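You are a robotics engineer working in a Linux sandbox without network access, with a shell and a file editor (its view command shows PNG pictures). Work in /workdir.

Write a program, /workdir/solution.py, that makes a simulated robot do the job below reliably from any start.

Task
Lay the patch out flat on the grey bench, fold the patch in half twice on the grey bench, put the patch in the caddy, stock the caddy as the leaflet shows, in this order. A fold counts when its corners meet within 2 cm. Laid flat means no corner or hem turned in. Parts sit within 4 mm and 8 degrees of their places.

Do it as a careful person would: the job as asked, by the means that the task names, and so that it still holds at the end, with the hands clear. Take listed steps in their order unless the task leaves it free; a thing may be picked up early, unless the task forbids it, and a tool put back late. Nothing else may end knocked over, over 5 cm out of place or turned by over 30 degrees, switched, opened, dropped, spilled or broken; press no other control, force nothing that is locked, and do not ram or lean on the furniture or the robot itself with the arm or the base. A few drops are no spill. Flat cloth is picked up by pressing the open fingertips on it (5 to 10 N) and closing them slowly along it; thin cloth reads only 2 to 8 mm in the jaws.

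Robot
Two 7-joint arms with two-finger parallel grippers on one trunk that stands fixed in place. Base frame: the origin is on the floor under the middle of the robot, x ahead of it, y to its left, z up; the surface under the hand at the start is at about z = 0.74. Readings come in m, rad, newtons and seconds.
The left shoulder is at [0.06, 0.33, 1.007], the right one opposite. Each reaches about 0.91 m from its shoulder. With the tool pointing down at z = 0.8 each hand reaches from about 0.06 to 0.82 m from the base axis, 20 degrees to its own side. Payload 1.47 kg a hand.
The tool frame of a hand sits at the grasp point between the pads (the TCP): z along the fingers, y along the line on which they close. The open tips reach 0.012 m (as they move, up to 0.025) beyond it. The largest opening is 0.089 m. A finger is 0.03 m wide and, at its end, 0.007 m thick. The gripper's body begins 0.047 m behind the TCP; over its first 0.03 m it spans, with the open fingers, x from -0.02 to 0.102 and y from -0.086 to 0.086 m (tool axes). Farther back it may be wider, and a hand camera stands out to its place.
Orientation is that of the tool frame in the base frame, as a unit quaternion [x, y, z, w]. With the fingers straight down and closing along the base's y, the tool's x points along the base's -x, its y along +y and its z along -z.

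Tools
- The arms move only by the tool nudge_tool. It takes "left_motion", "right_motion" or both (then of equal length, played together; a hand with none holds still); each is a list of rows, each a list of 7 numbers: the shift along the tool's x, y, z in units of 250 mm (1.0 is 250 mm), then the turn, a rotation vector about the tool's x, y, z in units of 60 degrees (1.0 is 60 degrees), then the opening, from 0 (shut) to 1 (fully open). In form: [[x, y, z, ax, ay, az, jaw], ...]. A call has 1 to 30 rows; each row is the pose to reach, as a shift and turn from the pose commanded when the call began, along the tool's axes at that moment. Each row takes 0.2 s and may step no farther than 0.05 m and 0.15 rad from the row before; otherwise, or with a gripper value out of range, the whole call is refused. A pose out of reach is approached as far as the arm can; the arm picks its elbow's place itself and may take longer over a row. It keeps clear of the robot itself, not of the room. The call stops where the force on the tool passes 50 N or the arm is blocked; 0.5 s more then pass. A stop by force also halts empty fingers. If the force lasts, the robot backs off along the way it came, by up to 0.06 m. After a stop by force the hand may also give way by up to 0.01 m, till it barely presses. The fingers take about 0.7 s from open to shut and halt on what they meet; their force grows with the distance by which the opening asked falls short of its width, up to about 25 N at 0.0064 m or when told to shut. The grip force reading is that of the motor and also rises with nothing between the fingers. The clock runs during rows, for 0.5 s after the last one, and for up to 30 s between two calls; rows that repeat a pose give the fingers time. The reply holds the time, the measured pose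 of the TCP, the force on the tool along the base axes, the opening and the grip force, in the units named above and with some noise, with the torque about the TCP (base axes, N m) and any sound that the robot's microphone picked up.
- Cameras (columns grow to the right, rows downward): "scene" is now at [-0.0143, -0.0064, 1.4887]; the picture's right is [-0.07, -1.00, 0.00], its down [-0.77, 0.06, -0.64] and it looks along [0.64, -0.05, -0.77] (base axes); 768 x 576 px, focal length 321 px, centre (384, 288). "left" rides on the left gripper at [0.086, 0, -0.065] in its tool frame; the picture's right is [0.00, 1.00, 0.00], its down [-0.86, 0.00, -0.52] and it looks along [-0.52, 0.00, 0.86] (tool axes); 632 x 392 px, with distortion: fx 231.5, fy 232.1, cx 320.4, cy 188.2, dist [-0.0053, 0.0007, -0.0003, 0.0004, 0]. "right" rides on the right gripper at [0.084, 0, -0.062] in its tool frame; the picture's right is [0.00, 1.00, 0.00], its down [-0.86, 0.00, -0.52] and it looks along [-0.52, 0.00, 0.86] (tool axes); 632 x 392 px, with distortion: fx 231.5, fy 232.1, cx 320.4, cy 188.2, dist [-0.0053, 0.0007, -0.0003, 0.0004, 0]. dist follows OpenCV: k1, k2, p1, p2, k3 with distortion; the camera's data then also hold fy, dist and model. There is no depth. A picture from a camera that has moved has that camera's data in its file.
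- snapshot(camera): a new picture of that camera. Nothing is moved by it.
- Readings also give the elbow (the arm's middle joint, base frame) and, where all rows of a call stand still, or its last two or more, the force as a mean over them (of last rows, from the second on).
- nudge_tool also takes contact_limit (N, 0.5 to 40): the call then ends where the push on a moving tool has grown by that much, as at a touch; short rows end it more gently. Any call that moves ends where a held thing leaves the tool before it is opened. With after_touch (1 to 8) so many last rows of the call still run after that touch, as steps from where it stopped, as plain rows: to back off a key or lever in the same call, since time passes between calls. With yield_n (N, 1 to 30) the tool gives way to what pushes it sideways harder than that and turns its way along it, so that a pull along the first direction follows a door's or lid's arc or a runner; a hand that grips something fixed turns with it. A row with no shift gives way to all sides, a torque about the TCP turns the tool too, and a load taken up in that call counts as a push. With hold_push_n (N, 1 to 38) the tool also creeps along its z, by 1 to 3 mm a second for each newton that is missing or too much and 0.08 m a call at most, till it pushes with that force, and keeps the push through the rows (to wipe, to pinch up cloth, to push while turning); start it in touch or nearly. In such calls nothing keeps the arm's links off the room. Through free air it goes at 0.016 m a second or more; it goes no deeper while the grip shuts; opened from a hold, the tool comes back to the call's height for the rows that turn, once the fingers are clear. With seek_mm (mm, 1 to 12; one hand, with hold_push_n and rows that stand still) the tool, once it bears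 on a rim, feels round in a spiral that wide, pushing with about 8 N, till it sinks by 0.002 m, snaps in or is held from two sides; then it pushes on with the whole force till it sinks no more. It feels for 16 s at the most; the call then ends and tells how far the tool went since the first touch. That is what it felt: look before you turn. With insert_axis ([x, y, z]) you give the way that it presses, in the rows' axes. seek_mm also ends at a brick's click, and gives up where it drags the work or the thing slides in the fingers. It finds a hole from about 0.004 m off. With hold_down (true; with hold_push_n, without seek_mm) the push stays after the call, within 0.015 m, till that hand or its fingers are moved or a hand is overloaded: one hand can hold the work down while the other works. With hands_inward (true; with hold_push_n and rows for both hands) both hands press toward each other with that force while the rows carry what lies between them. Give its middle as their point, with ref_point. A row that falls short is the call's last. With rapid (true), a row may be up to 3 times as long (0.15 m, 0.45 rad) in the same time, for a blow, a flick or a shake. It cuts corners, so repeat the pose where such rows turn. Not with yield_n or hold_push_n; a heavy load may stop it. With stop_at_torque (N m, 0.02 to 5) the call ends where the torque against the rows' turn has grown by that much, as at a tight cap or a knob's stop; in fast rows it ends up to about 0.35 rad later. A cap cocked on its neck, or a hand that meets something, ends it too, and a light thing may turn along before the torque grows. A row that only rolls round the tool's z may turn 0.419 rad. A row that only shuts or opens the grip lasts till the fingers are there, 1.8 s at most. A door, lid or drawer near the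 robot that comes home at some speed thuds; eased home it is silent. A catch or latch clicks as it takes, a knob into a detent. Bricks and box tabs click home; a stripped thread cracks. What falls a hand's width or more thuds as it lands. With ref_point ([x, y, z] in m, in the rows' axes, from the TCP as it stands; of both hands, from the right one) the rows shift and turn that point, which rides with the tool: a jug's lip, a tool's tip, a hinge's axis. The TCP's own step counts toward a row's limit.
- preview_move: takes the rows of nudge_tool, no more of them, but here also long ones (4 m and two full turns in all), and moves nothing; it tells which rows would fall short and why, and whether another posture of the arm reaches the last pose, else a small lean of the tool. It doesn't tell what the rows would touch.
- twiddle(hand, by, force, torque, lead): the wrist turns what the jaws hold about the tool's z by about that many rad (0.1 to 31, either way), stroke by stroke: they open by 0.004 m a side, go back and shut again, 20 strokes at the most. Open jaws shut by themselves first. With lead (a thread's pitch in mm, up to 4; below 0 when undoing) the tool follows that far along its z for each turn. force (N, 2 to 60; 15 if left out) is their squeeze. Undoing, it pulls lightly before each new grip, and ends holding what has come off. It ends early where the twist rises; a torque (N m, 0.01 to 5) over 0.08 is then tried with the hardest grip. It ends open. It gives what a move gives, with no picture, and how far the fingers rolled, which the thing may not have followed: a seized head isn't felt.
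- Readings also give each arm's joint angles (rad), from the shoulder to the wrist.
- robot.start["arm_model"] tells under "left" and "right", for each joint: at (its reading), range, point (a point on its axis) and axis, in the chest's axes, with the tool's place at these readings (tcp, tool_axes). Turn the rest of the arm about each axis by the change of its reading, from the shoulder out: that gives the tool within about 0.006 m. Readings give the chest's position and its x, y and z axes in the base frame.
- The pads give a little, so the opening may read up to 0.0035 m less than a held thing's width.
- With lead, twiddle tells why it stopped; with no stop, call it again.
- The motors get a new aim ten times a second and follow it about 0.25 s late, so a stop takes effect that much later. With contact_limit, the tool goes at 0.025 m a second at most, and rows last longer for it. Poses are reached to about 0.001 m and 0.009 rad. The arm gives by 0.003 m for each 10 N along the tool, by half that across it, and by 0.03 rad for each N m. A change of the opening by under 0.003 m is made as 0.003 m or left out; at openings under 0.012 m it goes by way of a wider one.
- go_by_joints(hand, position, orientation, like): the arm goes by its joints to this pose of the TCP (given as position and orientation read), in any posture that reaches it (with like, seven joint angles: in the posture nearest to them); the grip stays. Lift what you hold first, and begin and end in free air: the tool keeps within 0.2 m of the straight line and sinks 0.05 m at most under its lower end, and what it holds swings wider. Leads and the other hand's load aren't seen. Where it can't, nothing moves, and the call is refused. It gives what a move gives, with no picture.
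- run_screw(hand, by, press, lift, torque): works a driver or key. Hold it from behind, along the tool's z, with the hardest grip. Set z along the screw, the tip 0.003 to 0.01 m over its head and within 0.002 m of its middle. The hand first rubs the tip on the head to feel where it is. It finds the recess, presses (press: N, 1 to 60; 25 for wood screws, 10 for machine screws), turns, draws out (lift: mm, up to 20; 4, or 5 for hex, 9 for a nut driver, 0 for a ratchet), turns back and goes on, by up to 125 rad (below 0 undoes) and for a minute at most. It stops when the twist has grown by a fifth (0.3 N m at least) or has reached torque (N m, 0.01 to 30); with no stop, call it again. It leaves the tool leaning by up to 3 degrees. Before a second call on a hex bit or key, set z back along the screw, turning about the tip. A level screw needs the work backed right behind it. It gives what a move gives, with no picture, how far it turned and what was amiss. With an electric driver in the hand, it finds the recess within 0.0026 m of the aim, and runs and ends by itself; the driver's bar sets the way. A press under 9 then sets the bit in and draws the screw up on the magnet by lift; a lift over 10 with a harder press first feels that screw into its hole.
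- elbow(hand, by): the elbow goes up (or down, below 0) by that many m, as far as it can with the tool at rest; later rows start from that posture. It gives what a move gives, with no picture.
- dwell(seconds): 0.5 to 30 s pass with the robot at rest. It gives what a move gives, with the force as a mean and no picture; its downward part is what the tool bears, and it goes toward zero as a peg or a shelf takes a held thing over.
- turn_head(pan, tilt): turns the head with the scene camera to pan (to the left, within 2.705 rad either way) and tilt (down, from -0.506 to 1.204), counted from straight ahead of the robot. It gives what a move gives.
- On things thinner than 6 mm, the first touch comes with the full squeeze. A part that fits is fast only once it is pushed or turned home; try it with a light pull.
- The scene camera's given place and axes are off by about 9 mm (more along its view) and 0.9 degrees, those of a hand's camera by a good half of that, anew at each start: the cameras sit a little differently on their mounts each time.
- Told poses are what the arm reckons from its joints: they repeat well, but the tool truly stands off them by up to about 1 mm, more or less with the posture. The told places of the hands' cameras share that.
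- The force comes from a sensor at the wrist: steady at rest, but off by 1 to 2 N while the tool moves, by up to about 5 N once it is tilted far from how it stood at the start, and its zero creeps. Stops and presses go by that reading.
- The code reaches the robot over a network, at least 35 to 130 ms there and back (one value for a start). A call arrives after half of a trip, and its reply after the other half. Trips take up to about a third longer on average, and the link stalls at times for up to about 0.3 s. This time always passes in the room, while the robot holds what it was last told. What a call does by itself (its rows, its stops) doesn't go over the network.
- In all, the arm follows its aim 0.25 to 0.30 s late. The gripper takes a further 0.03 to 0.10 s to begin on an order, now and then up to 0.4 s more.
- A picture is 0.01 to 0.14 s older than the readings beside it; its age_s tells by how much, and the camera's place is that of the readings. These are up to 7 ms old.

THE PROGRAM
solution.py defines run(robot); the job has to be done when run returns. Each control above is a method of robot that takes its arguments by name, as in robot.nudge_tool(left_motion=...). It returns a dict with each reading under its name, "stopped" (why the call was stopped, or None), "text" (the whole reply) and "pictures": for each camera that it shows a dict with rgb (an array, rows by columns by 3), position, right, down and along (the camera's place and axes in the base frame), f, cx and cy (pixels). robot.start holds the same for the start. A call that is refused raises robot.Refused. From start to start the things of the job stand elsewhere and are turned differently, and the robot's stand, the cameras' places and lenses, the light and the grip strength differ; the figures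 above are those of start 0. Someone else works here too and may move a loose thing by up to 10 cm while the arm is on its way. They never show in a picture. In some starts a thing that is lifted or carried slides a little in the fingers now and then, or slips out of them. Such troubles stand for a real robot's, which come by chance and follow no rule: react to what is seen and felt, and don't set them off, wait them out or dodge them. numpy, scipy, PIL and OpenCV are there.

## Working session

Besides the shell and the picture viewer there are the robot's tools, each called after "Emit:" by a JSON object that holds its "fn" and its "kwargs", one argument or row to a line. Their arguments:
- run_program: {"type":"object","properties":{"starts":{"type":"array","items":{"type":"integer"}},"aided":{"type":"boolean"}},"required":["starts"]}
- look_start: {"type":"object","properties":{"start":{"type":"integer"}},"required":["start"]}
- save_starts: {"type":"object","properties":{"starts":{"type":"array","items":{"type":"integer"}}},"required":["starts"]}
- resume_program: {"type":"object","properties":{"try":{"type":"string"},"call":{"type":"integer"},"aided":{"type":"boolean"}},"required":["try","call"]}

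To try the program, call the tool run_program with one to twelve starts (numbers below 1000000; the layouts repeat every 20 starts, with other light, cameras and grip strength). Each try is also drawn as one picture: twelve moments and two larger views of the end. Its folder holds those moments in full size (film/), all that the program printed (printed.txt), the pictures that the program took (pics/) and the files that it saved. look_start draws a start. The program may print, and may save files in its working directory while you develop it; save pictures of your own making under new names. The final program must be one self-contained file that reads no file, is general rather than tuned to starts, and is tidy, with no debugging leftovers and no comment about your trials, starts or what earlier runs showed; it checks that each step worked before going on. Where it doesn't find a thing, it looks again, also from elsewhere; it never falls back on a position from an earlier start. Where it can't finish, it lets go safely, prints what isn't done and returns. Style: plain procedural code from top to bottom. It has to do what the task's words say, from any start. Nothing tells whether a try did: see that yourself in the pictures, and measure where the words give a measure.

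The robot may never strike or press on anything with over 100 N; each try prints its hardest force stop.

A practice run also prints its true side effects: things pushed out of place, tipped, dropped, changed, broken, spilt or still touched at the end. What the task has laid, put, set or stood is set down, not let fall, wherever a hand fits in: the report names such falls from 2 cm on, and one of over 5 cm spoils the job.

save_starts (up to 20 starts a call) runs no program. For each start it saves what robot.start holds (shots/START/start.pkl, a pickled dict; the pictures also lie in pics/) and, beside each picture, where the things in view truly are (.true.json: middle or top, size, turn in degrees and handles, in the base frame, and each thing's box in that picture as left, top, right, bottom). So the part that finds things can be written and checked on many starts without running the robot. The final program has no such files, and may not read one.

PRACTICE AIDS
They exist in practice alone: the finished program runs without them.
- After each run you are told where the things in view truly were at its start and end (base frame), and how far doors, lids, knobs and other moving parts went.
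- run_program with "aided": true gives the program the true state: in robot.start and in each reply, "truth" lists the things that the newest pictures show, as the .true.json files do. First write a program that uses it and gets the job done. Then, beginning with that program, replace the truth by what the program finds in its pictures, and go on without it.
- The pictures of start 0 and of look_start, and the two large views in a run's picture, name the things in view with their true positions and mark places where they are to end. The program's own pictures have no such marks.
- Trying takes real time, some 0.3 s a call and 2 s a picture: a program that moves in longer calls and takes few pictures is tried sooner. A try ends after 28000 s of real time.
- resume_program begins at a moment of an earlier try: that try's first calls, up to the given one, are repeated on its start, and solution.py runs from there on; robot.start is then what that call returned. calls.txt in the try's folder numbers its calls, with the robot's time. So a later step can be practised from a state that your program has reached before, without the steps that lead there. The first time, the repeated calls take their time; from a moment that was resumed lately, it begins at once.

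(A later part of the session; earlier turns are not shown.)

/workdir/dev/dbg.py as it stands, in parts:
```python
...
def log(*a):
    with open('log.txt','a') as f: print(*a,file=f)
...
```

```bash
cd /workdir; cat dev/stock.py; cat dev/f.sh
```

```text
SEAT_FLOOR = 0.006
CARRY_HEIGHT = 0.095


def seat_of(name):
    return state["caddy"][:2] + turned(np.array([RACK_LINE, PARTS[name]["seat"]]), state["caddy"][2])


def seat_height(name):
    return RACK_TOP if name == "patch tape roll" else SEAT_FLOOR


def grip_height(name):
    """How far above a part's foot the fingertips take it."""
    return 0.008 if name == "patch tape roll" else 0.025


def part_pose(name, xy, foot, heading, jaw):
    """The right hand's pose round a part whose foot is so high above the bench."""
    return pose(xy, state["bench_z"] + foot + grip_height(name) + tips_beyond_tcp(PARTS[name]["width"]), heading, jaw)


def foot_height(name):
    return measured("right")[2] - part_pose(name, (0, 0), 0, 0, 0)[2]


def holds_part(hand, across):
    return abs(width(hand) - across + 0.001) < 0.004


def room_round(name, xy, tips, heading, jaw):
    """The least gap between the hand and other things when it takes a part there, with its fingertips so high."""
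    rim = rectangle(CADDY_SIZE, 0, count=25)[:, :2]
    things = [(state["caddy"][:2] + turned(point, state["caddy"][2]), 0.0, RACK_TOP) for point in rim]
    things += [(point, -0.02, 0.2) for point in state["leaflet"]]
    for other in set(PARTS) - {name}:
        found = state["parts"].get(other, dict(place=seat_of(other), level=SEAT_FLOOR, lying=False, across=PARTS[other]["width"]))
        top = found["level"] + (found["across"] if found["lying"] else PARTS[other]["height"])
        things += [(point, found["across"] / 2, top) for point in footprint(other, found)]
    gaps = [0.012]
    for place, radius, top in things:
        ahead, aside, rise = (place - xy) @ unit(heading), abs((place - xy) @ unit(heading + 90)), top - tips
        back, front, side = (0.016, 0.016, 0.009) if rise < 0.025 else (0.02, 0.02, 0.022) if rise < 0.064 else (0.04, 0.115, 0.045)
        if rise > 0:
            gaps.append(np.hypot(max(ahead - front, -ahead - back, 0), max(aside - jaw / 2 - side, 0)) - radius)
    return min(gaps)


def grasp_heading(name, found, tips, jaw):
    """The heading that leaves the hand most room, with the camera away from the arm's base."""
    place = found["place"]
    out, near = azimuth("right", place), np.linalg.norm(place[:2] - SHOULDER["right"]) < 0.36
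    if found["lying"] or not PARTS[name]["rim"]:
        turns = wrap(place[2] - out + np.array([0, 180]) + (0 if found["lying"] else 90))
    else:
        turns = np.arange(-150.0, 151, 10)
    costs = [abs(out + turn + 90) / 90 - 1000 * room_round(name, place[:2], tips, out + turn, jaw)
             + max(abs(turn) - (60 if near else 150), 0) / 5 for turn in turns]
    return out + turns[np.argmin(costs)]


def sight_part(robot, name, found, heading):
    """Looks at a part from right above it. Gives its place, or None if it is not there."""
    place, cams, swing = found["place"], [], 6 * (found["lying"] or not PARTS[name]["rim"])
    for height in (0.2, 0.125):
        over = pose(place[:2] - 0.06 * found["lying"] * unit(heading), state["bench_z"] + found["level"] + height, heading, JAW_MAX)
        if not cams:
            move(robot, {"right": [over]})
            tidy_posture(robot, "right")
        cams.append(look(robot, "right", over))
        keep('pick', cams[-1]); watch()  #D
        place, clear = fit_edges(cams[-1:], found["edges"], found["level"], place, 0.008 if found["lying"] else 0.006, swing)
        log('PICK', name, place.round(4), round(clear, 2), truth(name))  #D
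        if clear < 0.36:
            return None
    return fit_edges(cams, found["edges"], found["level"], place, 0.002, swing / 3)[0]


def shut_on(robot, hand, across):
    """Shuts the fingers gently on a part. If it isn't between them, they open again."""
    jaw = state["pose"][hand][6]
    move(robot, {hand: [changed(measured(hand), jaw=opening) for opening in [*np.arange(jaw - 0.005, across - 0.006, -0.005)] + [across - 0.01] * 3]})
    log('GRIP', across, width(hand), state['reading'][hand + '_grip_force'], state['reading'][hand + '_force'])  #D
    if not holds_part(hand, across):
        move(robot, {hand: [changed(measured(hand), jaw=jaw)]})


def pick_part(robot, name):
    """Takes a part from above and lifts it. False if it is not there or not held."""
    found = state["parts"][name]
    across, jaw = found["across"], found["across"] + (0.024 if found["lying"] else 0.012)
    tips = found["level"] + (0.002 if found["lying"] else grip_height(name))
    heading = grasp_heading(name, found, tips, jaw)
    place = sight_part(robot, name, found, heading)
    if place is None:
        state["mistaken"] += [found["place"][:2]] * found["lying"]
        return False
    heading += wrap(place[2] - found["place"][2])
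    low = state["bench_z"] + tips + tips_beyond_tcp(across)
    move(robot, {"right": [pose(place, low + rise, heading, jaw) for rise in (0.07, 0.065, 0.06, 0.055)]})
    move(robot, {"right": [pose(place, low - (0.01 if found["lying"] else 0), heading, jaw)]}, step=0.01, contact_limit=4)
    if measured("right")[2] < low + 0.008:
        move(robot, {"right": [changed(measured("right"), z=measured("right")[2] + 0.003 * found["lying"])]})
        shut_on(robot, "right", across)
    move(robot, {"right": [changed(measured("right"), z=z) for z in (low + 0.02, low - found["level"] + CARRY_HEIGHT)]}, step=0.025)
    return holds_part("right", across)


def release_part(robot, across):
    p = changed(measured("right"), jaw=across + 0.012)
    move(robot, {"right": [p]})
    move(robot, {"right": [changed(p, z=p[2] + 0.06), changed(p, z=state["bench_z"] + 0.145, jaw=JAW_MAX)]}, step=0.03)


def put_down(robot, xy, heading, tips, across):
    """Carries the held part to a place on the bench and lowers it till it touches."""
    p = changed(measured("right"), xy=xy, heading=heading)
    low = state["bench_z"] + tips + tips_beyond_tcp(across)
    if move(robot, {"right": [p, changed(p, z=low + 0.03)]}, step=0.025):
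        move(robot, {"right": [changed(p, z=low - 0.008)]}, step=0.005, contact_limit=4)
    release_part(robot, across)


def leaning(xy, tips, heading, lean, jaw, across):
    """The left hand's pose round a part, with the fingertips at this place and height."""
    p = pose(xy, state["bench_z"] + tips, heading, jaw, lean * unit(heading))
    p[:3] -= tips_beyond_tcp(across) * rotation(p).apply([0, 0, 1.0])
    return p


def stand_up(robot, name):
    """Sets the fallen part that the right hand holds on its foot again: it's laid on the free bench, and the left hand
    takes it from a slant and tips it upright."""
    spot = np.array([max(state["front"] + 0.07, 0.39), state["limit"] + 0.04])
    put_down(robot, spot, 0, 0.002, state["parts"][name]["across"])
    park(robot, "right")
    cams = [look(robot, "left", pose(spot - [0.06, 0], state["bench_z"] + height, 0, JAW_MAX)) for height in (0.22, 0.15)]
    for cam in cams: keep('fallen', cam); watch()  #D
    found = likeliest(lying_on(cams, name, np.linalg.norm(plan_places() - spot, axis=2) < 0.06, 0), 0.36)
    log('STAND', name, found and (found['place'], found['across'], found['clear']), truth(name))  #D
    if found:
        across, up = found["across"], min(0.032, PARTS[name]["height"] - 0.004)
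        heading, jaw = wrap(found["place"][2] + 60) - 60, across + 0.024
        xy = found["place"][:2] + (up - PARTS[name]["height"] / 2) * unit(heading)
        move(robot, {"left": [leaning(xy, tips, heading, lean, jaw, across) for tips, lean in ((0.14, 0), (0.1, -15), (0.05, -15))]})
        if move(robot, {"left": [leaning(xy, 0.006, heading, -15, jaw, across)]}, step=0.01, contact_limit=4):
            shut_on(robot, "left", across)
        grip = state["pose"]["left"][6]
        move(robot, {"left": [leaning(xy, 0.06, heading, -15, grip, across), leaning(spot, 0.1, -90, 0, grip, across)]}, step=0.025)
        if holds_part("left", across):
            move(robot, {"left": [leaning(spot, tips, -90, 75, grip, across) for tips in (0.12, up + 0.02)]}, step=0.025)
            move(robot, {"left": [leaning(spot, up - 0.008, -90, 75, grip, across)]}, step=0.004, contact_limit=3)
            p = changed(measured("left"), jaw=jaw)
            move(robot, {"left": [p]})
            move(robot, {"left": [changed(p, xy=p[:2] + [0, 0.05], z=p[2] + rise) for rise in (0.012, 0.15)]}, step=0.02)
    park(robot, "left")


def see_seat(robot, name):
    """Looks down on a part's seat and notes where the caddy stands. True if the part sits there, None if the caddy is gone."""
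    part = PARTS[name]
    over = seat_of(name) + max(-0.04 - part["seat"], 0) * unit(state["caddy"][2] + 90)
    cam = look(robot, "right", pose(over, state["bench_z"] + 0.145, state["caddy"][2] - 90, JAW_MAX))
    keep('seat', cam); watch()  #D
    caddy, clear = fit_edges([cam], caddy_edges(list(PARTS)[list(PARTS).index(name) + 1:]), 0, state["caddy"], 0.007, 1.5)
    log('CADDY', caddy.round(4), round(clear, 2))  #D
    if clear < 0.33:
        return None
    state["caddy"] = caddy
    place, clear = fit_edges([cam], top_edges(name), seat_height(name), [*seat_of(name), caddy[2]], 0.008)
    top = coloured(cam, "metal" if part["mark"] < part["height"] / 2 else name)
    shown = mean_round([cam], [top], place[:2], seat_height(name) + part["height"], 0.4 * part["width"])
    log('SEAT', name, (place[:2] - seat_of(name)).round(4), round(clear, 2), round(shown, 2), truth(name))  #D
    if clear > 0.36 and shown > part["cover"] and np.linalg.norm(place[:2] - seat_of(name)) < 0.004:
        return True
    caddy, clear = fit_edges([cam], seat_edges(name), 0, caddy, 0.0012)
    log('SOCKET', (caddy - state["caddy"]).round(4), round(clear, 2))  #D
    if clear > 0.4:
        state["caddy"] = caddy
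    return False


def seat_part(robot, name):
    """Carries the held part to its seat and lowers it in, feeling for the hole. If it won't go in, it goes back."""
    back, grip, seat, home = measured("right"), state["pose"]["right"][6], seat_of(name), seat_height(name)
    heading, across = state["caddy"][2] - 90, PARTS[name]["width"]
    move(robot, {"right": [part_pose(name, seat, CARRY_HEIGHT, heading, grip)]}, step=0.02)
    for reach in (4, 8):
        if holds_part("right", across):
            move(robot, {"right": [part_pose(name, seat, home + 0.068, heading, grip)]}, step=0.025)
        if holds_part("right", across):
            move(robot, {"right": [part_pose(name, seat, home - 0.006, heading, grip)]}, step=0.004, contact_limit=4)
        log('DOWN', name, 'foot %.4f' % foot_height(name), state['reading']['right_force'], state['reading']['right_ft_torque'])  #D
        if holds_part("right", across) and foot_height(name) > home + 0.011:
            move(robot, {"right": [measured("right")] * 3}, hold_push_n=8, seek_mm=reach)
            log('SEEK', name, 'foot %.4f' % foot_height(name), (measured('right')[:2] - seat).round(4))  #D
        if not holds_part("right", across) or foot_height(name) < home + 0.011:
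            release_part(robot, across)
            return
    move(robot, {"right": [changed(measured("right"), z=back[2])]}, step=0.02)
    put_down(robot, back[:2], back[3], state["parts"][name]["level"] + grip_height(name), across)


def stock_part(robot, name, loose):
    """Puts one part in its seat and sees that it sits there. Where it is not as expected, the bench is surveyed anew."""
    sits = see_seat(robot, name)
    for attempt in range(5):
        if not sits and (attempt or sits is None or name not in state["parts"]):
            log('RESURVEY', name, attempt)  #D
            survey(robot, loose)
            sits = see_seat(robot, name)
        if sits:
            break
        if sits is not None and name in state["parts"] and pick_part(robot, name):
            if state["parts"][name]["lying"]:
                stand_up(robot, name)
            else:
                seat_part(robot, name)
        tidy_posture(robot, "right")
        sits = see_seat(robot, name)
    return sits

#!/bin/bash
r=$1; shift
for d in $( [ $# -gt 0 ] && for s in "$@"; do echo /workdir/runs/${r}_start$s; done || ls -d /workdir/runs/${r}_*); do echo "== $(basename $d) actions $(grep -c ACTION $d/log.txt) wipes $(grep -c WIPE $d/log.txt) slides $(grep -c 'GAPS slide ' $d/log.txt) resurveys $(grep -c RESURVEY $d/log.txt) seeks $(grep -c SEEK $d/log.txt) real $(grep -E '^ *[0-9.]+ \(' $d/log.txt | tail -1 | cut -c8-14) $(grep GATHER $d/log.txt | sed 's/GATHER//;s/scoop right/R/;s/scoop left/L/' | tr -d '\n' | cut -c1-200)"; grep -h 'GAPS fold\|GAPS tray\|GAPS turned\|FOLD0\|SHAPE\|out of reach\|AGAIN\|Traceback\|unexpected' $d/log.txt | sed -E 's/\[\[.*\]\] max/max/; s/box \[([0-9.]+) +([0-9.]+) [^]]*\]/\1x\2/; s/hems \[[^]]*\] //; s/0\.0*//g; s/  +/ /g' | cut -c1-110 | awk '/^GAPS/{printf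 "%s | ", $0; next} {print}' | uniq; done
```

```bash
cd /workdir; grep -h 'FLAT?\|ACTION\|WIPE' runs/053_start180/log.txt | cut -c1-200; echo; grep -h 'GATHER\|FOLD1\|GAPS fold\|AGAIN' runs/053_start191/log.txt | cut -c1-200
```

```text
FLAT? area 0.0250 [0.08  0.225 0.142 0.142] [0.04  0.031 0.015 0.079] [ 1. 26. 16.  2.] 0.25 [0.086 0.108 0.15  0.154]
FLAT? area 0.0250 [0.08  0.225 0.142 0.142] [0.04  0.031 0.015 0.079] [ 1. 26. 16.  2.] 0.25 [0.086 0.108 0.15  0.154]
ACTION 0 hang None 0.036
FLAT? area 0.0380 [0.31  0.106 0.308 0.088] [0.053 0.036 0.036 0.024] [2. 3. 1. 1.] 0.38 [0.124 0.215 0.071 0.175]
FLAT? area 0.0380 [0.31  0.106 0.308 0.088] [0.053 0.036 0.036 0.024] [2. 3. 1. 1.] 0.38 [0.124 0.215 0.071 0.175]
ACTION 1 edge False 0.036
FLAT? area 0.0635 [0.31  0.157 0.31  0.252] [0.008 0.007 0.094 0.01 ] [1. 4. 1. 1.] 0.61 [0.099 0.315 0.21  0.26 ]
FLAT? area 0.0635 [0.31  0.157 0.31  0.252] [0.008 0.007 0.094 0.01 ] [1. 4. 1. 1.] 0.61 [0.099 0.315 0.21  0.26 ]
ACTION 2 edge True 0.036
FLAT? area 0.1007 [0.308 0.307 0.33  0.286] [0.023 0.009 0.005 0.012] [ 1.  3.  1. 23.] 0.97 [0.312 0.296 0.327 0.306]
WIPE
FLAT? area 0.1015 [0.311 0.309 0.33  0.296] [0.023 0.006 0.004 0.004] [ 1.  3.  1. 15.] 0.98 [0.316 0.304 0.333 0.311]
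ACTION 3 edge True 0.036
FLAT? area 0.1031 [0.322 0.306 0.331 0.303] [0.013 0.007 0.004 0.004] [ 1. 19.  1.  1.] 0.99 [0.324 0.305 0.336 0.312]
WIPE
FLAT? area 0.1038 [0.323 0.307 0.331 0.302] [0.013 0.007 0.006 0.004] [ 1. 20.  1.  1.] 1.0 [0.325 0.306 0.337 0.312]
ACTION 4 edge True 0.036
FLAT? area 0.1034 [0.296 0.325 0.31  0.331] [0.006 0.017 0.006 0.006] [1. 8. 1. 1.] 0.99 [0.317 0.3   0.338 0.315]
WIPE
FLAT? area 0.1032 [0.298 0.328 0.31  0.334] [0.001 0.014 0.007 0.004] [1. 8. 1. 2.] 0.99 [0.319 0.302 0.339 0.316]
ACTION 5 edge True 0.036
FLAT? area 0.1016 [0.31  0.329 0.285 0.319] [0.005 0.004 0.011 0.022] [1. 7. 1. 1.] 0.97 [0.311 0.289 0.337 0.316]
WIPE
FLAT? area 0.1037 [0.328 0.293 0.324 0.311] [0.004 0.008 0.019 0.005] [1. 7. 1. 2.] 1.0 [0.316 0.298 0.336 0.316]
ACTION 6 edge True 0.036
FLAT? area 0.1018 [0.309 0.314 0.283 0.328] [0.005 0.007 0.02  0.018] [1. 8. 1. 2.] 0.97 [0.32  0.291 0.314 0.317]
WIPE
FLAT? area 0.1027 [0.308 0.322 0.297 0.325] [0.005 0.007 0.009 0.017] [1. 7. 3. 2.] 0.99 [0.319 0.295 0.327 0.316]
ACTION 7 edge True 0.036
FLAT? area 0.1032 [0.321 0.305 0.325 0.298] [0.018 0.005 0.009 0.008] [1. 8. 1. 1.] 0.99 [0.319 0.296 0.331 0.312]
WIPE
FLAT? area 0.1027 [0.324 0.305 0.328 0.301] [0.015 0.005 0.009 0.004] [1. 8. 1. 1.] 0.99 [0.321 0.3   0.336 0.311]
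ACTION 8 edge True 0.036
FLAT? area 0.1030 [0.329 0.301 0.311 0.307] [0.007 0.005 0.024 0.005] [1. 7. 1. 1.] 1.0 [0.315 0.296 0.337 0.313]
WIPE
FLAT? area 0.1027 [0.301 0.311 0.31  0.328] [0.005 0.021 0.008 0.005] [1. 7. 1. 1.] 0.99 [0.316 0.297 0.336 0.316]
ACTION 9 hang None 0.036
FLAT? area 0.0734 [0.327 0.165 0.25  0.274] [0.024 0.114 0.017 0.067] [1. 8. 1. 2.] 0.71 [0.245 0.165 0.237 0.263]
FLAT? area 0.0734 [0.327 0.165 0.25  0.274] [0.024 0.114 0.017 0.067] [1. 8. 1. 2.] 0.71 [0.245 0.165 0.237 0.263]
ACTION 10 edge True 0.036
FLAT? area 0.0904 [0.26  0.307 0.302 0.324] [0.007 0.041 0.022 0.011] [1. 2. 1. 5.] 0.87 [0.293 0.241 0.328 0.308]
FLAT? area 0.0904 [0.26  0.307 0.302 0.324] [0.007 0.041 0.022 0.011] [1. 2. 1. 5.] 0.87 [0.293 0.241 0.328 0.308]
ACTION 11 edge True 0.036
FLAT? area 0.0897 [0.265 0.324 0.258 0.337] [0.005 0.01  0.014 0.004] [5. 1. 1. 8.] 0.86 [0.32  0.243 0.33  0.234]
FLAT? area 0.0897 [0.265 0.324 0.258 0.337] [0.005 0.01  0.014 0.004] [5. 1. 1. 8.] 0.86 [0.32  0.243 0.33  0.234]
ACTION 12 edge True 0.036

GATHER hang 0.0032
FOLD1 [0.4129 0.1058] [0.4273 0.4362] [[0.587, 0.428, 0.741], [0.572, 0.099, 0.741], [0.258, 0.112, 0.751], [0.275, 0.444, 0.741]]
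GATHER 0.0026 0.0026
GAPS fold1 [[-3, -335, 0], [-6, -334, 11], [-5, -4, 2]] max 335 pairs 11 0.51 0.755
GATHER scoop right 0.0029 6.9
GATHER scoop left 0.0029 23.6
GAPS fold2 [[4, 0, -2], [3, -1, -4], [5, -5, 3]] max 8 pairs 8 0.26 0.759
STAGE AGAIN
GATHER hang 0.0026
FOLD1 [0.4039 0.0404] [0.4296 0.3474] [[0.236, 0.056, 0.741], [0.559, 0.032, 0.763], [0.594, 0.329, 0.747], [0.264, 0.36, 0.741]]
GATHER 0.0 0.0026
GAPS fold1 [[312, -21, 22], [337, 277, 6], [40, 306, 0]] max 436 pairs 309 0.92 0.764
STAGE AGAIN
FOLD1 [0.4027 0.0617] [0.4418 0.3679] [[0.238, 0.081, 0.741], [0.559, 0.05, 0.765], [0.608, 0.344, 0.747], [0.277, 0.39, 0.741]]
GATHER 0.0 0.0026
GAPS fold1 [[318, -30, 23], [349, 268, 6], [54, 307, 0]] max 440 pairs 312 0.93 0.765
STAGE AGAIN
```

```bash
cd /workdir; for d in runs/052_* runs/053_*; do echo "== $d"; grep -h -B12 'STAGE flat' $d/log.txt | grep 'FLAT?' | tail -n 20 | awk 'NR%2==0' | cut -c1-170; done
```

```text
== runs/052_start163
FLAT? area 0.1022 [0.328 0.301 0.325 0.307] [0.007 0.007 0.01  0.004] [1. 1. 1. 6.] 0.99 [0.334 0.316 0.333 0.309]
== runs/052_start167
FLAT? area 0.1020 [0.32  0.31  0.329 0.301] [0.009 0.008 0.005 0.007] [1. 1. 1. 1.] 0.99 [0.33  0.31  0.337 0.316]
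== runs/052_start168
FLAT? area 0.1028 [0.329 0.307 0.327 0.303] [0.006 0.007 0.003 0.01 ] [2. 3. 1. 1.] 1.0 [0.336 0.314 0.333 0.31 ]
== runs/052_start169
FLAT? area 0.1019 [0.324 0.3   0.33  0.302] [0.008 0.013 0.005 0.004] [8. 6. 1. 1.] 0.99 [0.33  0.308 0.338 0.31 ]
== runs/052_start170
FLAT? area 0.1007 [0.329 0.29  0.328 0.306] [0.006 0.011 0.012 0.004] [1. 1. 1. 1.] 0.97 [0.332 0.315 0.335 0.287]
== runs/052_start171
FLAT? area 0.1024 [0.33  0.305 0.324 0.305] [0.004 0.005 0.006 0.008] [1. 4. 8. 1.] 0.99 [0.335 0.309 0.332 0.313]
== runs/052_start172
FLAT? area 0.1023 [0.304 0.326 0.309 0.325] [0.009 0.004 0.008 0.005] [6. 1. 1. 1.] 0.99 [0.332 0.317 0.335 0.311]
FLAT? area 0.1019 [0.302 0.327 0.305 0.326] [0.011 0.004 0.009 0.004] [1. 1. 1. 1.] 0.99 [0.332 0.307 0.334 0.313]
== runs/052_start173
FLAT? area 0.1023 [0.32  0.306 0.328 0.307] [0.006 0.01  0.006 0.005] [4. 8. 1. 2.] 0.98 [0.325 0.312 0.337 0.314]
== runs/052_start175
FLAT? area 0.1019 [0.321 0.301 0.328 0.305] [0.008 0.005 0.01  0.006] [1. 1. 1. 4.] 0.99 [0.331 0.315 0.332 0.31 ]
== runs/052_start177
FLAT? area 0.1019 [0.302 0.326 0.309 0.327] [0.01  0.006 0.007 0.003] [4. 2. 1. 2.] 0.97 [0.332 0.316 0.333 0.309]
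== runs/052_start178
FLAT? area 0.1025 [0.305 0.325 0.307 0.326] [0.006 0.007 0.004 0.008] [1. 1. 2. 1.] 0.99 [0.335 0.314 0.333 0.313]
== runs/052_start179
FLAT? area 0.1027 [0.306 0.323 0.304 0.329] [0.005 0.01  0.006 0.008] [1. 1. 1. 2.] 0.99 [0.335 0.311 0.329 0.314]
FLAT? area 0.1015 [0.331 0.295 0.327 0.302] [0.003 0.013 0.004 0.011] [ 7. 10.  3.  1.] 0.98 [0.324 0.293 0.334 0.31 ]
FLAT? area 0.1023 [0.328 0.305 0.325 0.303] [0.004 0.009 0.005 0.01 ] [ 1. 13.  8.  1.] 0.98 [0.325 0.3   0.329 0.311]
== runs/053_start180
== runs/053_start181
FLAT? area 0.1008 [0.304 0.325 0.304 0.32 ] [0.005 0.006 0.006 0.009] [ 1.  1.  1. 14.] 0.98 [0.332 0.312 0.326 0.314]
FLAT? area 0.1006 [0.304 0.319 0.308 0.324] [0.008 0.003 0.012 0.006] [5. 1. 5. 1.] 0.98 [0.332 0.313 0.329 0.316]
FLAT? area 0.0994 [0.319 0.304 0.326 0.296] [0.01  0.007 0.006 0.008] [11.  1.  1. 13.] 0.97 [0.33  0.314 0.326 0.307]
== runs/053_start182
FLAT? area 0.1028 [0.302 0.326 0.313 0.332] [0.009 0.007 0.008 0.002] [ 2. 10.  8.  1.] 0.98 [0.329 0.313 0.334 0.306]
FLAT? area 0.1029 [0.306 0.326 0.303 0.329] [0.008 0.008 0.008 0.004] [2. 1. 1. 5.] 0.99 [0.331 0.311 0.334 0.308]
== runs/053_start184
FLAT? area 0.1014 [0.298 0.327 0.308 0.324] [0.005 0.011 0.004 0.008] [1. 1. 1. 1.] 0.99 [0.33  0.317 0.335 0.307]
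FLAT? area 0.1024 [0.303 0.327 0.308 0.329] [0.006 0.008 0.004 0.004] [1. 1. 1. 1.] 0.99 [0.336 0.316 0.332 0.312]
== runs/053_start185
FLAT? area 0.1008 [0.32  0.307 0.323 0.301] [0.009 0.004 0.007 0.008] [1. 4. 1. 1.] 0.98 [0.329 0.309 0.336 0.314]
FLAT? area 0.1003 [0.299 0.324 0.305 0.321] [0.012 0.004 0.009 0.003] [ 7. 12.  1. 16.] 0.98 [0.331 0.306 0.329 0.302]
== runs/053_start186
FLAT? area 0.1026 [0.31  0.326 0.31  0.328] [0.007 0.006 0.006 0.003] [3. 1. 3. 1.] 0.98 [0.333 0.315 0.335 0.317]
== runs/053_start187
FLAT? area 0.1021 [0.323 0.308 0.328 0.3  ] [0.009 0.008 0.007 0.009] [1. 4. 1. 1.] 0.98 [0.331 0.305 0.337 0.312]
FLAT? area 0.1017 [0.327 0.306 0.325 0.304] [0.004 0.01  0.005 0.01 ] [4. 1. 1. 1.] 0.98 [0.332 0.311 0.331 0.31 ]
== runs/053_start189
FLAT? area 0.1020 [0.306 0.326 0.307 0.325] [0.007 0.006 0.005 0.009] [1. 1. 1. 1.] 0.99 [0.33  0.316 0.335 0.313]
== runs/053_start191
FLAT? area 0.1032 [0.306 0.325 0.304 0.327] [0.005 0.007 0.008 0.008] [ 1.  1. 11.  1.] 0.99 [0.329 0.314 0.333 0.312]
FLAT? area 0.1013 [0.325 0.301 0.329 0.299] [0.007 0.009 0.008 0.007] [ 1. 23.  7.  1.] 0.98 [0.325 0.299 0.332 0.305]
FLAT? area 0.1023 [0.324 0.301 0.33  0.306] [0.008 0.01  0.008 0.006] [ 1. 25.  7.  1.] 0.98 [0.323 0.299 0.334 0.311]
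== runs/053_start194
FLAT? area 0.1020 [0.326 0.302 0.327 0.304] [0.006 0.008 0.006 0.008] [1. 2. 1. 2.] 0.98 [0.33  0.313 0.334 0.31 ]
FLAT? area 0.1035 [0.309 0.327 0.308 0.331] [0.004 0.007 0.005 0.004] [1. 1. 1. 2.] 1.0 [0.333 0.317 0.337 0.314]
== runs/053_start196
FLAT? area 0.1019 [0.309 0.324 0.307 0.327] [0.005 0.004 0.007 0.005] [7. 1. 1. 1.] 0.99 [0.331 0.317 0.337 0.314]
FLAT? area 0.1005 [0.307 0.319 0.304 0.323] [0.004 0.009 0.009 0.01 ] [1. 1. 1. 2.] 0.98 [0.325 0.315 0.334 0.314]
== runs/053_start198
FLAT? area 0.1019 [0.325 0.306 0.328 0.305] [0.007 0.006 0.008 0.005] [1. 1. 1. 8.] 0.99 [0.334 0.312 0.334 0.31 ]
FLAT? area 0.0997 [0.324 0.3   0.322 0.298] [0.006 0.006 0.011 0.008] [ 1.  1.  1. 15.] 0.97 [0.332 0.307 0.327 0.305]
```

```bash
cd /workdir; cat dev/zoom.py; grep -h 'PIC' runs/053_start180/log.txt | cut -c1-200 | tail -22; grep -h 'PIC' runs/053_start191/log.txt | cut -c1-200 | tail -8
```

```text
import sys,glob,pickle,re,numpy as np,cv2,os
sys.path.insert(0,'/workdir/dev')
from core import plan_view
# zoom.py run start first last : the four true corners of each picture, rotated so that the corner points up-left
run,s,a,b=sys.argv[1:5]; T=[]
for f in sorted(glob.glob(f'/workdir/runs/{run}_start{s}/k*see.pkl')):
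    n=int(os.path.basename(f)[1:4])
    if not int(a)<=n<=int(b): continue
    d=pickle.load(open(f,'rb')); t=[t for t in d['truth'] if t['name']=='patch'][0]; col=[]
    for k,c in enumerate(t['own_corners']):
        im=plan_view(d['cam'],np.array(c[:2])-.05,(125,125),.0008,.743)[::-1,::-1].copy()
        im=np.clip(im.astype(float)*1.7-30,0,255).astype(np.uint8)
        cv2.circle(im,(62,62),1,(255,0,0),-1); cv2.putText(im,'%d c%d z%d'%(n,k,round(1000*c[2]-740)),(2,10),0,.4,(255,255,0),1); col.append(im)
    T.append(np.vstack(col))
cv2.imwrite('/tmp/m.png',np.hstack(T)[...,::-1])
PIC 11 calR
PIC 12 calR
PIC 13 see [[0.485, 0.185, 0.741], [0.413, 0.145, 0.766], [0.468, 0.237, 0.756], [0.613, 0.271, 0.742]] 0.25 0.792
PIC 14 see [[0.541, 0.33, 0.742], [0.505, 0.211, 0.743], [0.497, 0.426, 0.741], [0.454, 0.482, 0.741]] 0.38 0.769
PIC 15 see [[0.525, 0.203, 0.741], [0.52, 0.104, 0.744], [0.443, 0.409, 0.741], [0.652, 0.43, 0.741]] 0.61 0.775
PIC 16 see [[0.681, 0.099, 0.741], [0.369, 0.11, 0.743], [0.351, 0.405, 0.741], [0.677, 0.404, 0.763]] 0.97 0.763
PIC 17 see [[0.675, 0.056, 0.741], [0.36, 0.077, 0.743], [0.349, 0.381, 0.741], [0.681, 0.367, 0.755]] 0.98 0.755
PIC 18 see [[0.68, 0.112, 0.741], [0.357, 0.12, 0.759], [0.344, 0.424, 0.741], [0.68, 0.424, 0.741]] 0.99 0.759
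PIC 19 see [[0.665, 0.104, 0.741], [0.341, 0.121, 0.76], [0.335, 0.426, 0.741], [0.672, 0.416, 0.741]] 1.0 0.76
PIC 20 see [[0.693, 0.443, 0.741], [0.674, 0.127, 0.748], [0.375, 0.109, 0.741], [0.378, 0.447, 0.741]] 0.99 0.748
PIC 21 see [[0.709, 0.416, 0.741], [0.692, 0.098, 0.748], [0.391, 0.082, 0.741], [0.393, 0.421, 0.742]] 0.99 0.748
PIC 22 see [[0.354, 0.416, 0.741], [0.665, 0.408, 0.747], [0.698, 0.121, 0.741], [0.362, 0.1, 0.741]] 0.97 0.752
PIC 23 see [[0.389, 0.437, 0.741], [0.705, 0.423, 0.747], [0.724, 0.126, 0.741], [0.388, 0.121, 0.742]] 1.0 0.75
PIC 24 see [[0.37, 0.114, 0.741], [0.395, 0.433, 0.748], [0.686, 0.427, 0.741], [0.687, 0.113, 0.742]] 0.97 0.754
PIC 25 see [[0.404, 0.13, 0.741], [0.442, 0.447, 0.747], [0.737, 0.439, 0.743], [0.719, 0.112, 0.742]] 0.99 0.751
PIC 26 see [[0.685, 0.111, 0.741], [0.367, 0.135, 0.748], [0.359, 0.431, 0.741], [0.69, 0.423, 0.741]] 0.99 0.749
PIC 27 see [[0.682, 0.075, 0.741], [0.363, 0.108, 0.748], [0.361, 0.408, 0.741], [0.696, 0.386, 0.741]] 0.99 0.75
PIC 28 see [[0.689, 0.442, 0.741], [0.673, 0.127, 0.747], [0.378, 0.102, 0.741], [0.376, 0.439, 0.741]] 1.0 0.75
PIC 29 see [[0.711, 0.389, 0.741], [0.671, 0.076, 0.747], [0.374, 0.077, 0.741], [0.396, 0.412, 0.741]] 0.99 0.75
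PIC 30 see [[0.597, 0.459, 0.741], [0.609, 0.214, 0.748], [0.496, 0.334, 0.741], [0.339, 0.512, 0.742]] 0.71 0.778
PIC 31 see [[0.715, 0.426, 0.741], [0.631, 0.145, 0.742], [0.39, 0.133, 0.741], [0.409, 0.46, 0.745]] 0.87 0.759
PIC 32 see [[0.359, 0.357, 0.745], [0.678, 0.386, 0.741], [0.703, 0.144, 0.741], [0.374, 0.124, 0.748]] 0.86 0.757
PIC 32 see [[0.36, 0.332, 0.741], [0.564, 0.161, 0.743], [0.437, 0.31, 0.742], [0.521, 0.503, 0.716]] 0.45 0.771
PIC 33 see [[0.251, 0.366, 0.741], [0.279, 0.129, 0.741], [0.279, 0.306, 0.742], [0.563, 0.327, 0.748]] 0.5 0.776
PIC 34 see [[0.354, 0.234, 0.741], [0.525, 0.12, 0.742], [0.401, 0.227, 0.742], [0.576, 0.451, 0.741]] 0.48 0.766
PIC 35 see [[0.238, 0.092, 0.741], [0.557, 0.086, 0.763], [0.582, 0.378, 0.748], [0.251, 0.398, 0.741]] 0.98 0.763
PIC 36 see [[0.236, 0.056, 0.741], [0.559, 0.032, 0.763], [0.594, 0.329, 0.747], [0.264, 0.36, 0.741]] 0.98 0.763
PIC 37 see [[0.241, 0.056, 0.741], [0.553, 0.035, 0.763], [0.578, 0.333, 0.747], [0.281, 0.362, 0.741]] 0.92 0.764
PIC 38 see [[0.238, 0.081, 0.741], [0.559, 0.05, 0.765], [0.608, 0.344, 0.747], [0.277, 0.39, 0.741]] 0.98 0.765
PIC 39 see [[0.243, 0.086, 0.741], [0.561, 0.056, 0.764], [0.592, 0.354, 0.747], [0.297, 0.393, 0.741]] 0.93 0.765
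```

```bash
cd /workdir; python3 dev/zoom.py 053 180 18 29; cp /tmp/m.png /tmp/m1.png; python3 dev/zoom.py 053 191 35 39; python3 -c "
import cv2,numpy as np
a=cv2.imread('/tmp/m1.png');b=cv2.imread('/tmp/m.png')
cv2.imwrite('/tmp/m.png',np.hstack([a,np.zeros((500,10,3),np.uint8),b]))"
```

```text
(no output)
```

View /tmp/m.png

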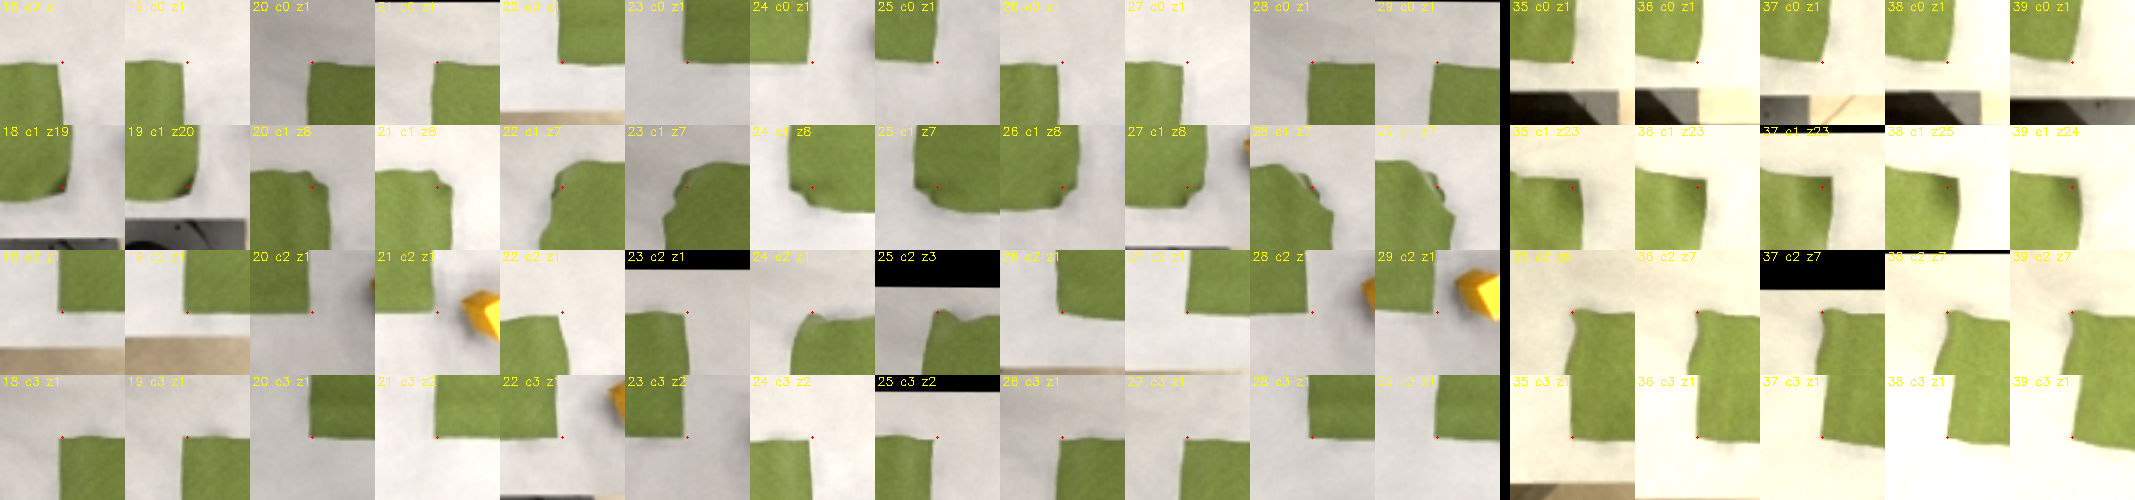

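```bash
cd /workdir; grep -A14 'FOLD1' runs/053_start191/log.txt | cut -c1-260 | sed -E 's/q\[[^]]*\]//g' | head -60; grep SURVEY runs/053_start191/log.txt | cut -c1-400; grep PLACE runs/053_start191/log.txt
```

```text
FOLD1 [0.4129 0.1058] [0.4273 0.4362] [[0.587, 0.428, 0.741], [0.572, 0.099, 0.741], [0.258, 0.112, 0.751], [0.275, 0.444, 0.741]]
 418.6 ( 1414)  r [0.4113, 0.1181, 0.8427] [87.0, -0.0, -0.0] F[-0.4, 0.3, 0.9] w0.0419 g0.1  l [0.4269, 0.4237, 0.8429] [88.0, -0.0, -0.0] F[0.5, 0.6, 0.9] w0.0422 g0.1 
 420.1 ( 1416)  r [0.4121, 0.118, 0.7724] [88.0, 0.0, 0.0] F[-0.5, 0.3, 0.9] w0.0419 g0.1  l [0.4292, 0.4248, 0.7721] [88.0, 0.0, 0.0] F[0.3, 0.2, 0.7] w0.0422 g0.1 
 421.3 ( 1419)  r [0.4122, 0.118, 0.7656] [88.0, 0.0, 0.0] F[-1.0, 0.2, 2.6] w0.0419 g0.4 
 423.9 ( 1429)  r [0.4124, 0.1193, 0.7666] [88.0, 0.0, 0.0] F[-1.3, 0.6, 6.8] w0.0067 g3.2 
 425.1 ( 1435)  l [0.4291, 0.4251, 0.7662] [88.0, 0.0, 0.0] F[0.1, 0.3, 4.1] w0.0422 g0.5 
 427.8 ( 1445)  l [0.4294, 0.4249, 0.7671] [88.0, 0.0, 0.0] F[-0.7, -0.2, 7.0] w0.0067 g3.0 
 429.3 ( 1451)  r [0.4116, 0.1177, 0.7873] [88.0, 0.0, 0.0] F[-0.2, 0.6, 0.8] w0.0026 g22.7  l [0.4292, 0.4248, 0.7896] [88.0, 0.0, 0.0] F[0.4, 0.1, 0.3] w0.0026 g22.6 
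GATHER 0.0026 0.0026
 431.5 ( 1462)  l [0.2724, 0.4185, 0.9658] [91.0, -9.0, -4.0] F[0.4, 0.4, 0.0] w0.0026 g23.4  r [0.2684, 0.1089, 0.9637] [91.0, -0.0, 0.0] F[-0.5, 0.5, 0.9] w0.0026 g22.4 
 432.7 ( 1466) stopped in row 2 (left hand): the force on the tool changed by as much as was asked; the commanded pose now lies on the row's line, as far along as the tool got l [0.2723, 0.4236, 0.9664] [91.0, -9.0, -4.0] F[0.3, -1.3, 0.3] w0.0026 g23.4 q[-0.3
STRETCH 0.3167672470651588
GAPS hang [[0, -328, -2], [-3, -330, -4], [-3, 0, -3]] max 330 pairs 4 0.07 0.952
 435.4 ( 1483)  l [0.2479, 0.419, 0.7846] [91.0, -20.0, 0.0] F[0.0, 0.2, 0.3] w0.0026 g23.1  r [0.2474, 0.1074, 0.7852] [91.0, -20.0, -0.0] F[-0.5, 0.1, 0.7] w0.0026 g22.3 
 437.4 ( 1496)  l [0.419, 0.4198, 0.7765] [91.0, 0.0, -0.0] F[0.3, 0.3, 0.7] w0.0026 g23.4  r [0.4178, 0.109, 0.775] [91.0, -0.0, -0.0] F[-0.5, 0.3, 1.3] w0.0026 g22.6 
--
FOLD1 [0.4039 0.0404] [0.4296 0.3474] [[0.236, 0.056, 0.741], [0.559, 0.032, 0.763], [0.594, 0.329, 0.747], [0.264, 0.36, 0.741]]
 771.5 ( 2691)  r [0.4021, 0.0524, 0.8428] [85.0, -0.0, -0.0] F[0.0, 0.3, 0.9] w0.0432 g0.0  l [0.43, 0.3355, 0.8429] [85.0, -0.0, -0.0] F[0.5, 0.4, 0.4] w0.0419 g0.0 
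 772.9 ( 2694)  r [0.4031, 0.0525, 0.7715] [86.0, 0.0, 0.0] F[-0.3, 0.6, 1.2] w0.0432 g0.1  l [0.4305, 0.3357, 0.772] [85.0, 0.0, -0.0] F[0.4, 0.3, 0.8] w0.0419 g0.0 
 774.1 ( 2696)  r [0.4029, 0.0523, 0.7677] [86.0, 0.0, 0.0] F[0.0, 0.2, 1.2] w0.0432 g0.1 
 776.7 ( 2705)  r [0.403, 0.0528, 0.7659] [86.0, 0.0, 0.0] F[-0.8, 0.4, 6.5] w0.0 g12.8 
 777.9 ( 2710)  l [0.4305, 0.3356, 0.766] [85.0, 0.0, -0.0] F[-0.1, 0.2, 3.2] w0.0419 g0.3 
 780.5 ( 2720)  l [0.4313, 0.3353, 0.7665] [85.0, 0.0, -0.0] F[0.4, -0.1, 6.8] w0.0026 g23.0 
 781.3 ( 2724)  r [0.4021, 0.0512, 0.7862] [85.0, 0.0, 0.0] F[0.2, -0.1, 0.8] w0.0 g12.9  l [0.4305, 0.3345, 0.7884] [86.0, 0.0, -0.0] F[0.7, 0.4, 0.6] w0.0026 g23.8 
GATHER 0.0 0.0026
 782.5 ( 2727)  r [0.4026, 0.0518, 0.7871] [85.0, 0.0, 0.0] F[0.0, -0.2, 1.1] w0.0301 g0.0  l [0.4296, 0.3353, 0.7885] [86.0, 0.0, -0.0] F[0.6, 0.4, 0.5] w0.0304 g0.1 
 784.4 ( 2729)  r [0.4433, 0.0519, 0.8574] [86.0, 0.0, 0.0] F[0.5, 0.3, 1.2] w0.0301 g0.0  l [0.4701, 0.3363, 0.8575] [86.0, 0.0, 0.0] F[0.6, 0.6, 0.5] w0.0304 g0.0 
 785.2 ( 2730)  r [0.4432, 0.0519, 0.8573] [86.0, 0.0, 0.0] F[0.4, 0.3, 1.1] w0.0301 g0.1  l [0.4699, 0.3361, 0.8575] [86.0, 0.0, 0.0] F[0.7, 0.6, 0.6] w0.0304 g0.0 
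 786.3 ( 2731)  r [0.4431, 0.0517, 0.9349] [85.0, 0.0, 0.0] F[-0.1, 0.0, 1.4] w0.0301 g0.0  l [0.4707, 0.3357, 0.9353] [86.0, 0.0, 0.0] F[0.5, 0.3, 0.7] w0.0304 g0.1 
 789.1 ( 2734)  r [0.3203, -0.2, 1.0605] [45.0, -0.0, -0.0] F[0.2, 0.2, 0.7] w0.0602 g0.1 
 793.8 ( 2740)  l [0.253, 0.2695, 1.1463] [0.0, 22.0, 0.0] F[0.5, 0.5, 0.6] w0.089 g0.0 
--
FOLD1 [0.4027 0.0617] [0.4418 0.3679] [[0.238, 0.081, 0.741], [0.559, 0.05, 0.765], [0.608, 0.344, 0.747], [0.277, 0.39, 0.741]]
 846.7 ( 2863)  r [0.4016, 0.0736, 0.8432] [83.0, -0.0, 0.0] F[-0.1, 0.4, 1.0] w0.0432 g0.0  l [0.4426, 0.3559, 0.8439] [83.0, -0.0, 0.0] F[0.5, 0.4, 0.7] w0.0416 g0.0 
 848.1 ( 2865)  r [0.4025, 0.0736, 0.7725] [83.0, 0.0, -0.0] F[0.6, 0.5, 1.2] w0.0432 g0.1  l [0.4428, 0.356, 0.7712] [83.0, 0.0, -0.0] F[0.7, 0.5, 0.8] w0.0416 g0.0 
 849.3 ( 2868)  r [0.403, 0.0738, 0.7682] [83.0, 0.0, -0.0] F[0.5, 0.1, 1.1] w0.0432 g0.1 
 851.9 ( 2876)  r [0.4036, 0.075, 0.7657] [83.0, 0.0, -0.0] F[-0.8, -1.2, 8.1] w0.0 g10.4 
 853.1 ( 2880)  l [0.4426, 0.356, 0.7661] [83.0, 0.0, -0.0] F[0.0, 0.5, 4.2] w0.0419 g0.5 
 855.7 ( 2892)  l [0.4436, 0.3563, 0.7667] [83.0, 0.0, 0.0] F[-0.2, 0.2, 7.1] w0.0026 g23.9 
 856.5 ( 2895)  r [0.4028, 0.0735, 0.7862] [83.0, 0.0, -0.0] F[0.5, 0.1, 0.7] w0.0 g10.2  l [0.4429, 0.3562, 0.7879] [83.0, 0.0, 0.0] F[0.5, 0.3, 0.5] w0.0026 g24.5 
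GATHER 0.0 0.0026
 857.8 ( 2898)  r [0.4031, 0.0736, 0.7873] [83.0, 0.0, -0.0] F[0.3, 0.4, 0.8] w0.0301 g0.1  l [0.4429, 0.3563, 0.788] [83.0, 0.0, 0.0] F[0.5, 0.2, 0.4] w0.0304 g0.1 
 859.6 ( 2900)  r [0.4419, 0.0727, 0.8568] [83.0, 0.0, -0.0] F[0.7, 0.3, 1.2] w0.0301 g0.0  l [0.4817, 0.3566, 0.8579] [83.0, 0.0, 0.0] F[0.5, 0.5, 0.8] w0.0304 g0.1 
 860.4 ( 2901)  r [0.4421, 0.0728, 0.857] [83.0, 0.0, -0.0] F[0.7, 0.3, 1.1] w0.0301 g0.1  l [0.4816, 0.3567, 0.8575] [83.0, 0.0, 0.0] F[0.6, 0.3, 0.7] w0.0304 g0.0 
 861.5 ( 2903)  r [0.4425, 0.0737, 0.9354] [83.0, 0.0, -0.0] F[-0.1, 0.3, 1.0] w0.0301 g0.0  l [0.4821, 0.3568, 0.9359] [83.0, 0.0, 0.0] F[0.5, -0.3, 0.8] w0.0304 g0.0 
 863.8 ( 2906)  r [0.3182, -0.2009, 1.0578] [45.0, -0.0, 0.0] F[-0.1, 0.1, 0.9] w0.0602 g0.0 
 868.4 ( 2909)  l [0.2544, 0.2703, 1.1478] [-0.0, 22.0, -0.0] F[0.6, 0.1, 0.7] w0.089 g0.1 
SURVEY 0.21821200000000002 [ 0.4253 -0.4792  0.033 ] ('beeswa', [0.413, -0.226, 89.06], 0, False) ('eyelet', [0.276, -0.131, 0.0], 0, False) ('patch ', [0.436, -0.295, 0.0], 0, False) ('seam s', [0.539, -0.202, 0.0], 0, False) ('twine ', [0.447, -0.169, 0.0], 0, False) ('needle', [0.422, -0.077, 0.0], 0, False) ('pole s', [0.355, -0.3, 0.0], 0, False)
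PLACE [0.45621298 0.20079096] 0.07
```

```bash
cd /workdir; cat > /tmp/pg.py <<'E'
import re,glob,numpy as np
rows=[]
for f in glob.glob('runs/05[0-3]_*/log.txt'):
    L=open(f).read().split('\n')
    P=[]
    for i,l in enumerate(L):
        m=re.findall(r'([lr]) \[([-0-9., ]+)\] \[([-0-9., ]+)\] F\[([-0-9., ]+)\] w([0-9.]+) g([-0-9.]+)',l)
        if m: P.append((i,m))
    for k in range(len(P)-3):
        a,b=P[k][1],P[k+1][1]
        if len(a)==1 and len(b)==1 and a[0][0]==b[0][0] and float(a[0][4])>.03 and float(b[0][4])<.012 and float(b[0][3].split(',')[2])>4 and float(a[0][1].split(',')[2])<.79:
            h=a[0][0]
            w=None
            for j in range(k+2,min(k+5,len(P))):
                for e in P[j][1]:
                    if e[0]==h and w is None: w=float(e[4])
            rows.append((h=='r',float(a[0][4]),float(a[0][3].split(',')[2]),w))
r=np.array(rows,float)
print(len(r))
for lo,hi in ((-1,1.5),(1.5,2.5),(2.5,3.5),(3.5,4.5),(4.5,20)):
  for jl,jh in ((.03,.04),(.04,.046),(.046,.1)):
    s=r[(r[:,2]>=lo)&(r[:,2]<hi)&(r[:,1]>=jl)&(r[:,1]<jh)]
    print(lo,hi,'jaw',jl,len(s),'right',int(s[:,0].sum()),'fail',(s[:,3]<.0008).sum())
E
python3 /tmp/pg.py
```

```text
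569
-1 1.5 jaw 0.03 30 right 18 fail 4
-1 1.5 jaw 0.04 9 right 6 fail 2
-1 1.5 jaw 0.046 2 right 2 fail 0
1.5 2.5 jaw 0.03 56 right 25 fail 0
1.5 2.5 jaw 0.04 17 right 4 fail 0
1.5 2.5 jaw 0.046 2 right 1 fail 0
2.5 3.5 jaw 0.03 125 right 66 fail 2
2.5 3.5 jaw 0.04 40 right 13 fail 0
2.5 3.5 jaw 0.046 5 right 3 fail 0
3.5 4.5 jaw 0.03 107 right 54 fail 3
3.5 4.5 jaw 0.04 37 right 14 fail 0
3.5 4.5 jaw 0.046 4 right 1 fail 0
4.5 20 jaw 0.03 94 right 37 fail 4
4.5 20 jaw 0.04 34 right 2 fail 2
4.5 20 jaw 0.046 7 right 1 fail 0
```

```bash
cd /workdir; for d in runs/05[1-3]_*; do grep -h 'GATHER scoop\|GAPS fold2\|GAPS tray\|GAPS turned' $d/log.txt | sed -E 's/GATHER scoop (r|l)[a-z]+ ([0-9.]+) .*/\1\2/; s/GAPS (fold2|tray|turned) .* max ([0-9]+) pairs ([0-9]+) ([0-9.]+) ([0-9.]+)/\1=\2,\3,z\5;/' | tr '\n' ' ' | sed "s|^|$(basename $d) |"; echo; done
```

```text
052_start163 turned=313,3,z0.751; r0.003 l0.0022 fold2=16,10,z0.762; r0.0044 tray=17,12,z0.768; 
052_start167 turned=315,3,z0.748; r0.0027 l0.0023 fold2=9,4,z0.755; r0.0043 tray=9,5,z0.76; 
052_start168 turned=314,5,z0.749; r0.0028 l0.0028 fold2=11,8,z0.759; r0.0048 tray=14,10,z0.765; 
052_start169 turned=312,5,z0.75; r0.0028 l0.0024 fold2=11,8,z0.756; r0.0043 tray=11,7,z0.762; 
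052_start170 turned=315,4,z0.75; r0.0028 l0.0025 fold2=21,15,z0.763; 
052_start171 turned=314,9,z0.75; r0.0027 l0.0023 fold2=14,12,z0.756; r0.0046 tray=14,13,z0.765; 
052_start172 turned=335,3,z0.749; r0.0028 l0.0028 fold2=18,17,z0.762; turned=337,10,z0.752; r0.0028 l0.0036 fold2=18,13,z0.76; r0.0044 tray=18,14,z0.766; 
052_start173 turned=316,6,z0.75; r0.0027 l0.0027 fold2=13,10,z0.759; r0.0043 tray=14,10,z0.764; 
052_start175 turned=331,4,z0.75; r0.0029 l0.0023 fold2=16,13,z0.762; r0.0044 tray=21,16,z0.767; 
052_start177 turned=315,6,z0.75; r0.0029 l0.0024 fold2=11,8,z0.76; r0.0043 tray=13,9,z0.768; 
052_start178 turned=334,5,z0.75; r0.0028 l0.0028 fold2=7,4,z0.759; r0.0048 tray=8,4,z0.764; 
052_start179 turned=333,6,z0.751; r0.0032 l0.0032 fold2=31,17,z0.769; turned=328,19,z0.759; r0.0028 l0.0024 fold2=23,17,z0.759; r0.0049 tray=21,17,z0.767; 

053_start181 turned=335,19,z0.761; r0.0092 l0.0024 fold2=28,25,z0.765; turned=325,12,z0.754; r0.0024 l0.0032 fold2=18,13,z0.764; 
053_start182 turned=313,6,z0.749; r0.0028 l0.0024 fold2=12,8,z0.753; 
053_start184 turned=337,5,z0.75; r0.0025 l0.0029 fold2=8,3,z0.76; turned=335,2,z0.748; r0.0025 l0.0025 fold2=6,3,z0.759; 
053_start185 turned=313,5,z0.749; r0.0028 l0.0024 fold2=5,4,z0.756; turned=311,21,z0.758; r0.0024 l0.0024 fold2=14,9,z0.759; 
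053_start186 turned=340,25,z0.753; r0.0028 l0.0028 fold2=11,8,z0.756; 
053_start187 turned=314,3,z0.749; r0.0028 l0.0028 fold2=5,4,z0.755; 
053_start189 turned=337,14,z0.75; r0.0024 l0.0029 fold2=13,11,z0.76; 
053_start191 turned=331,12,z0.755; r0.0029 l0.0029 fold2=8,8,z0.759; 
053_start194 turned=312,2,z0.75; r0.0029 l0.0023 fold2=5,3,z0.757; turned=334,3,z0.75; r0.0023 l0.0023 fold2=14,4,z0.757; 
053_start196 turned=345,31,z0.754; r0.0027 l0.0023 fold2=32,30,z0.765; turned=337,13,z0.76; r0.0031 l0.0023 fold2=9,5,z0.76; 
053_start198 turned=314,6,z0.75; r0.0027 l0.0023 fold2=7,4,z0.759; 
```

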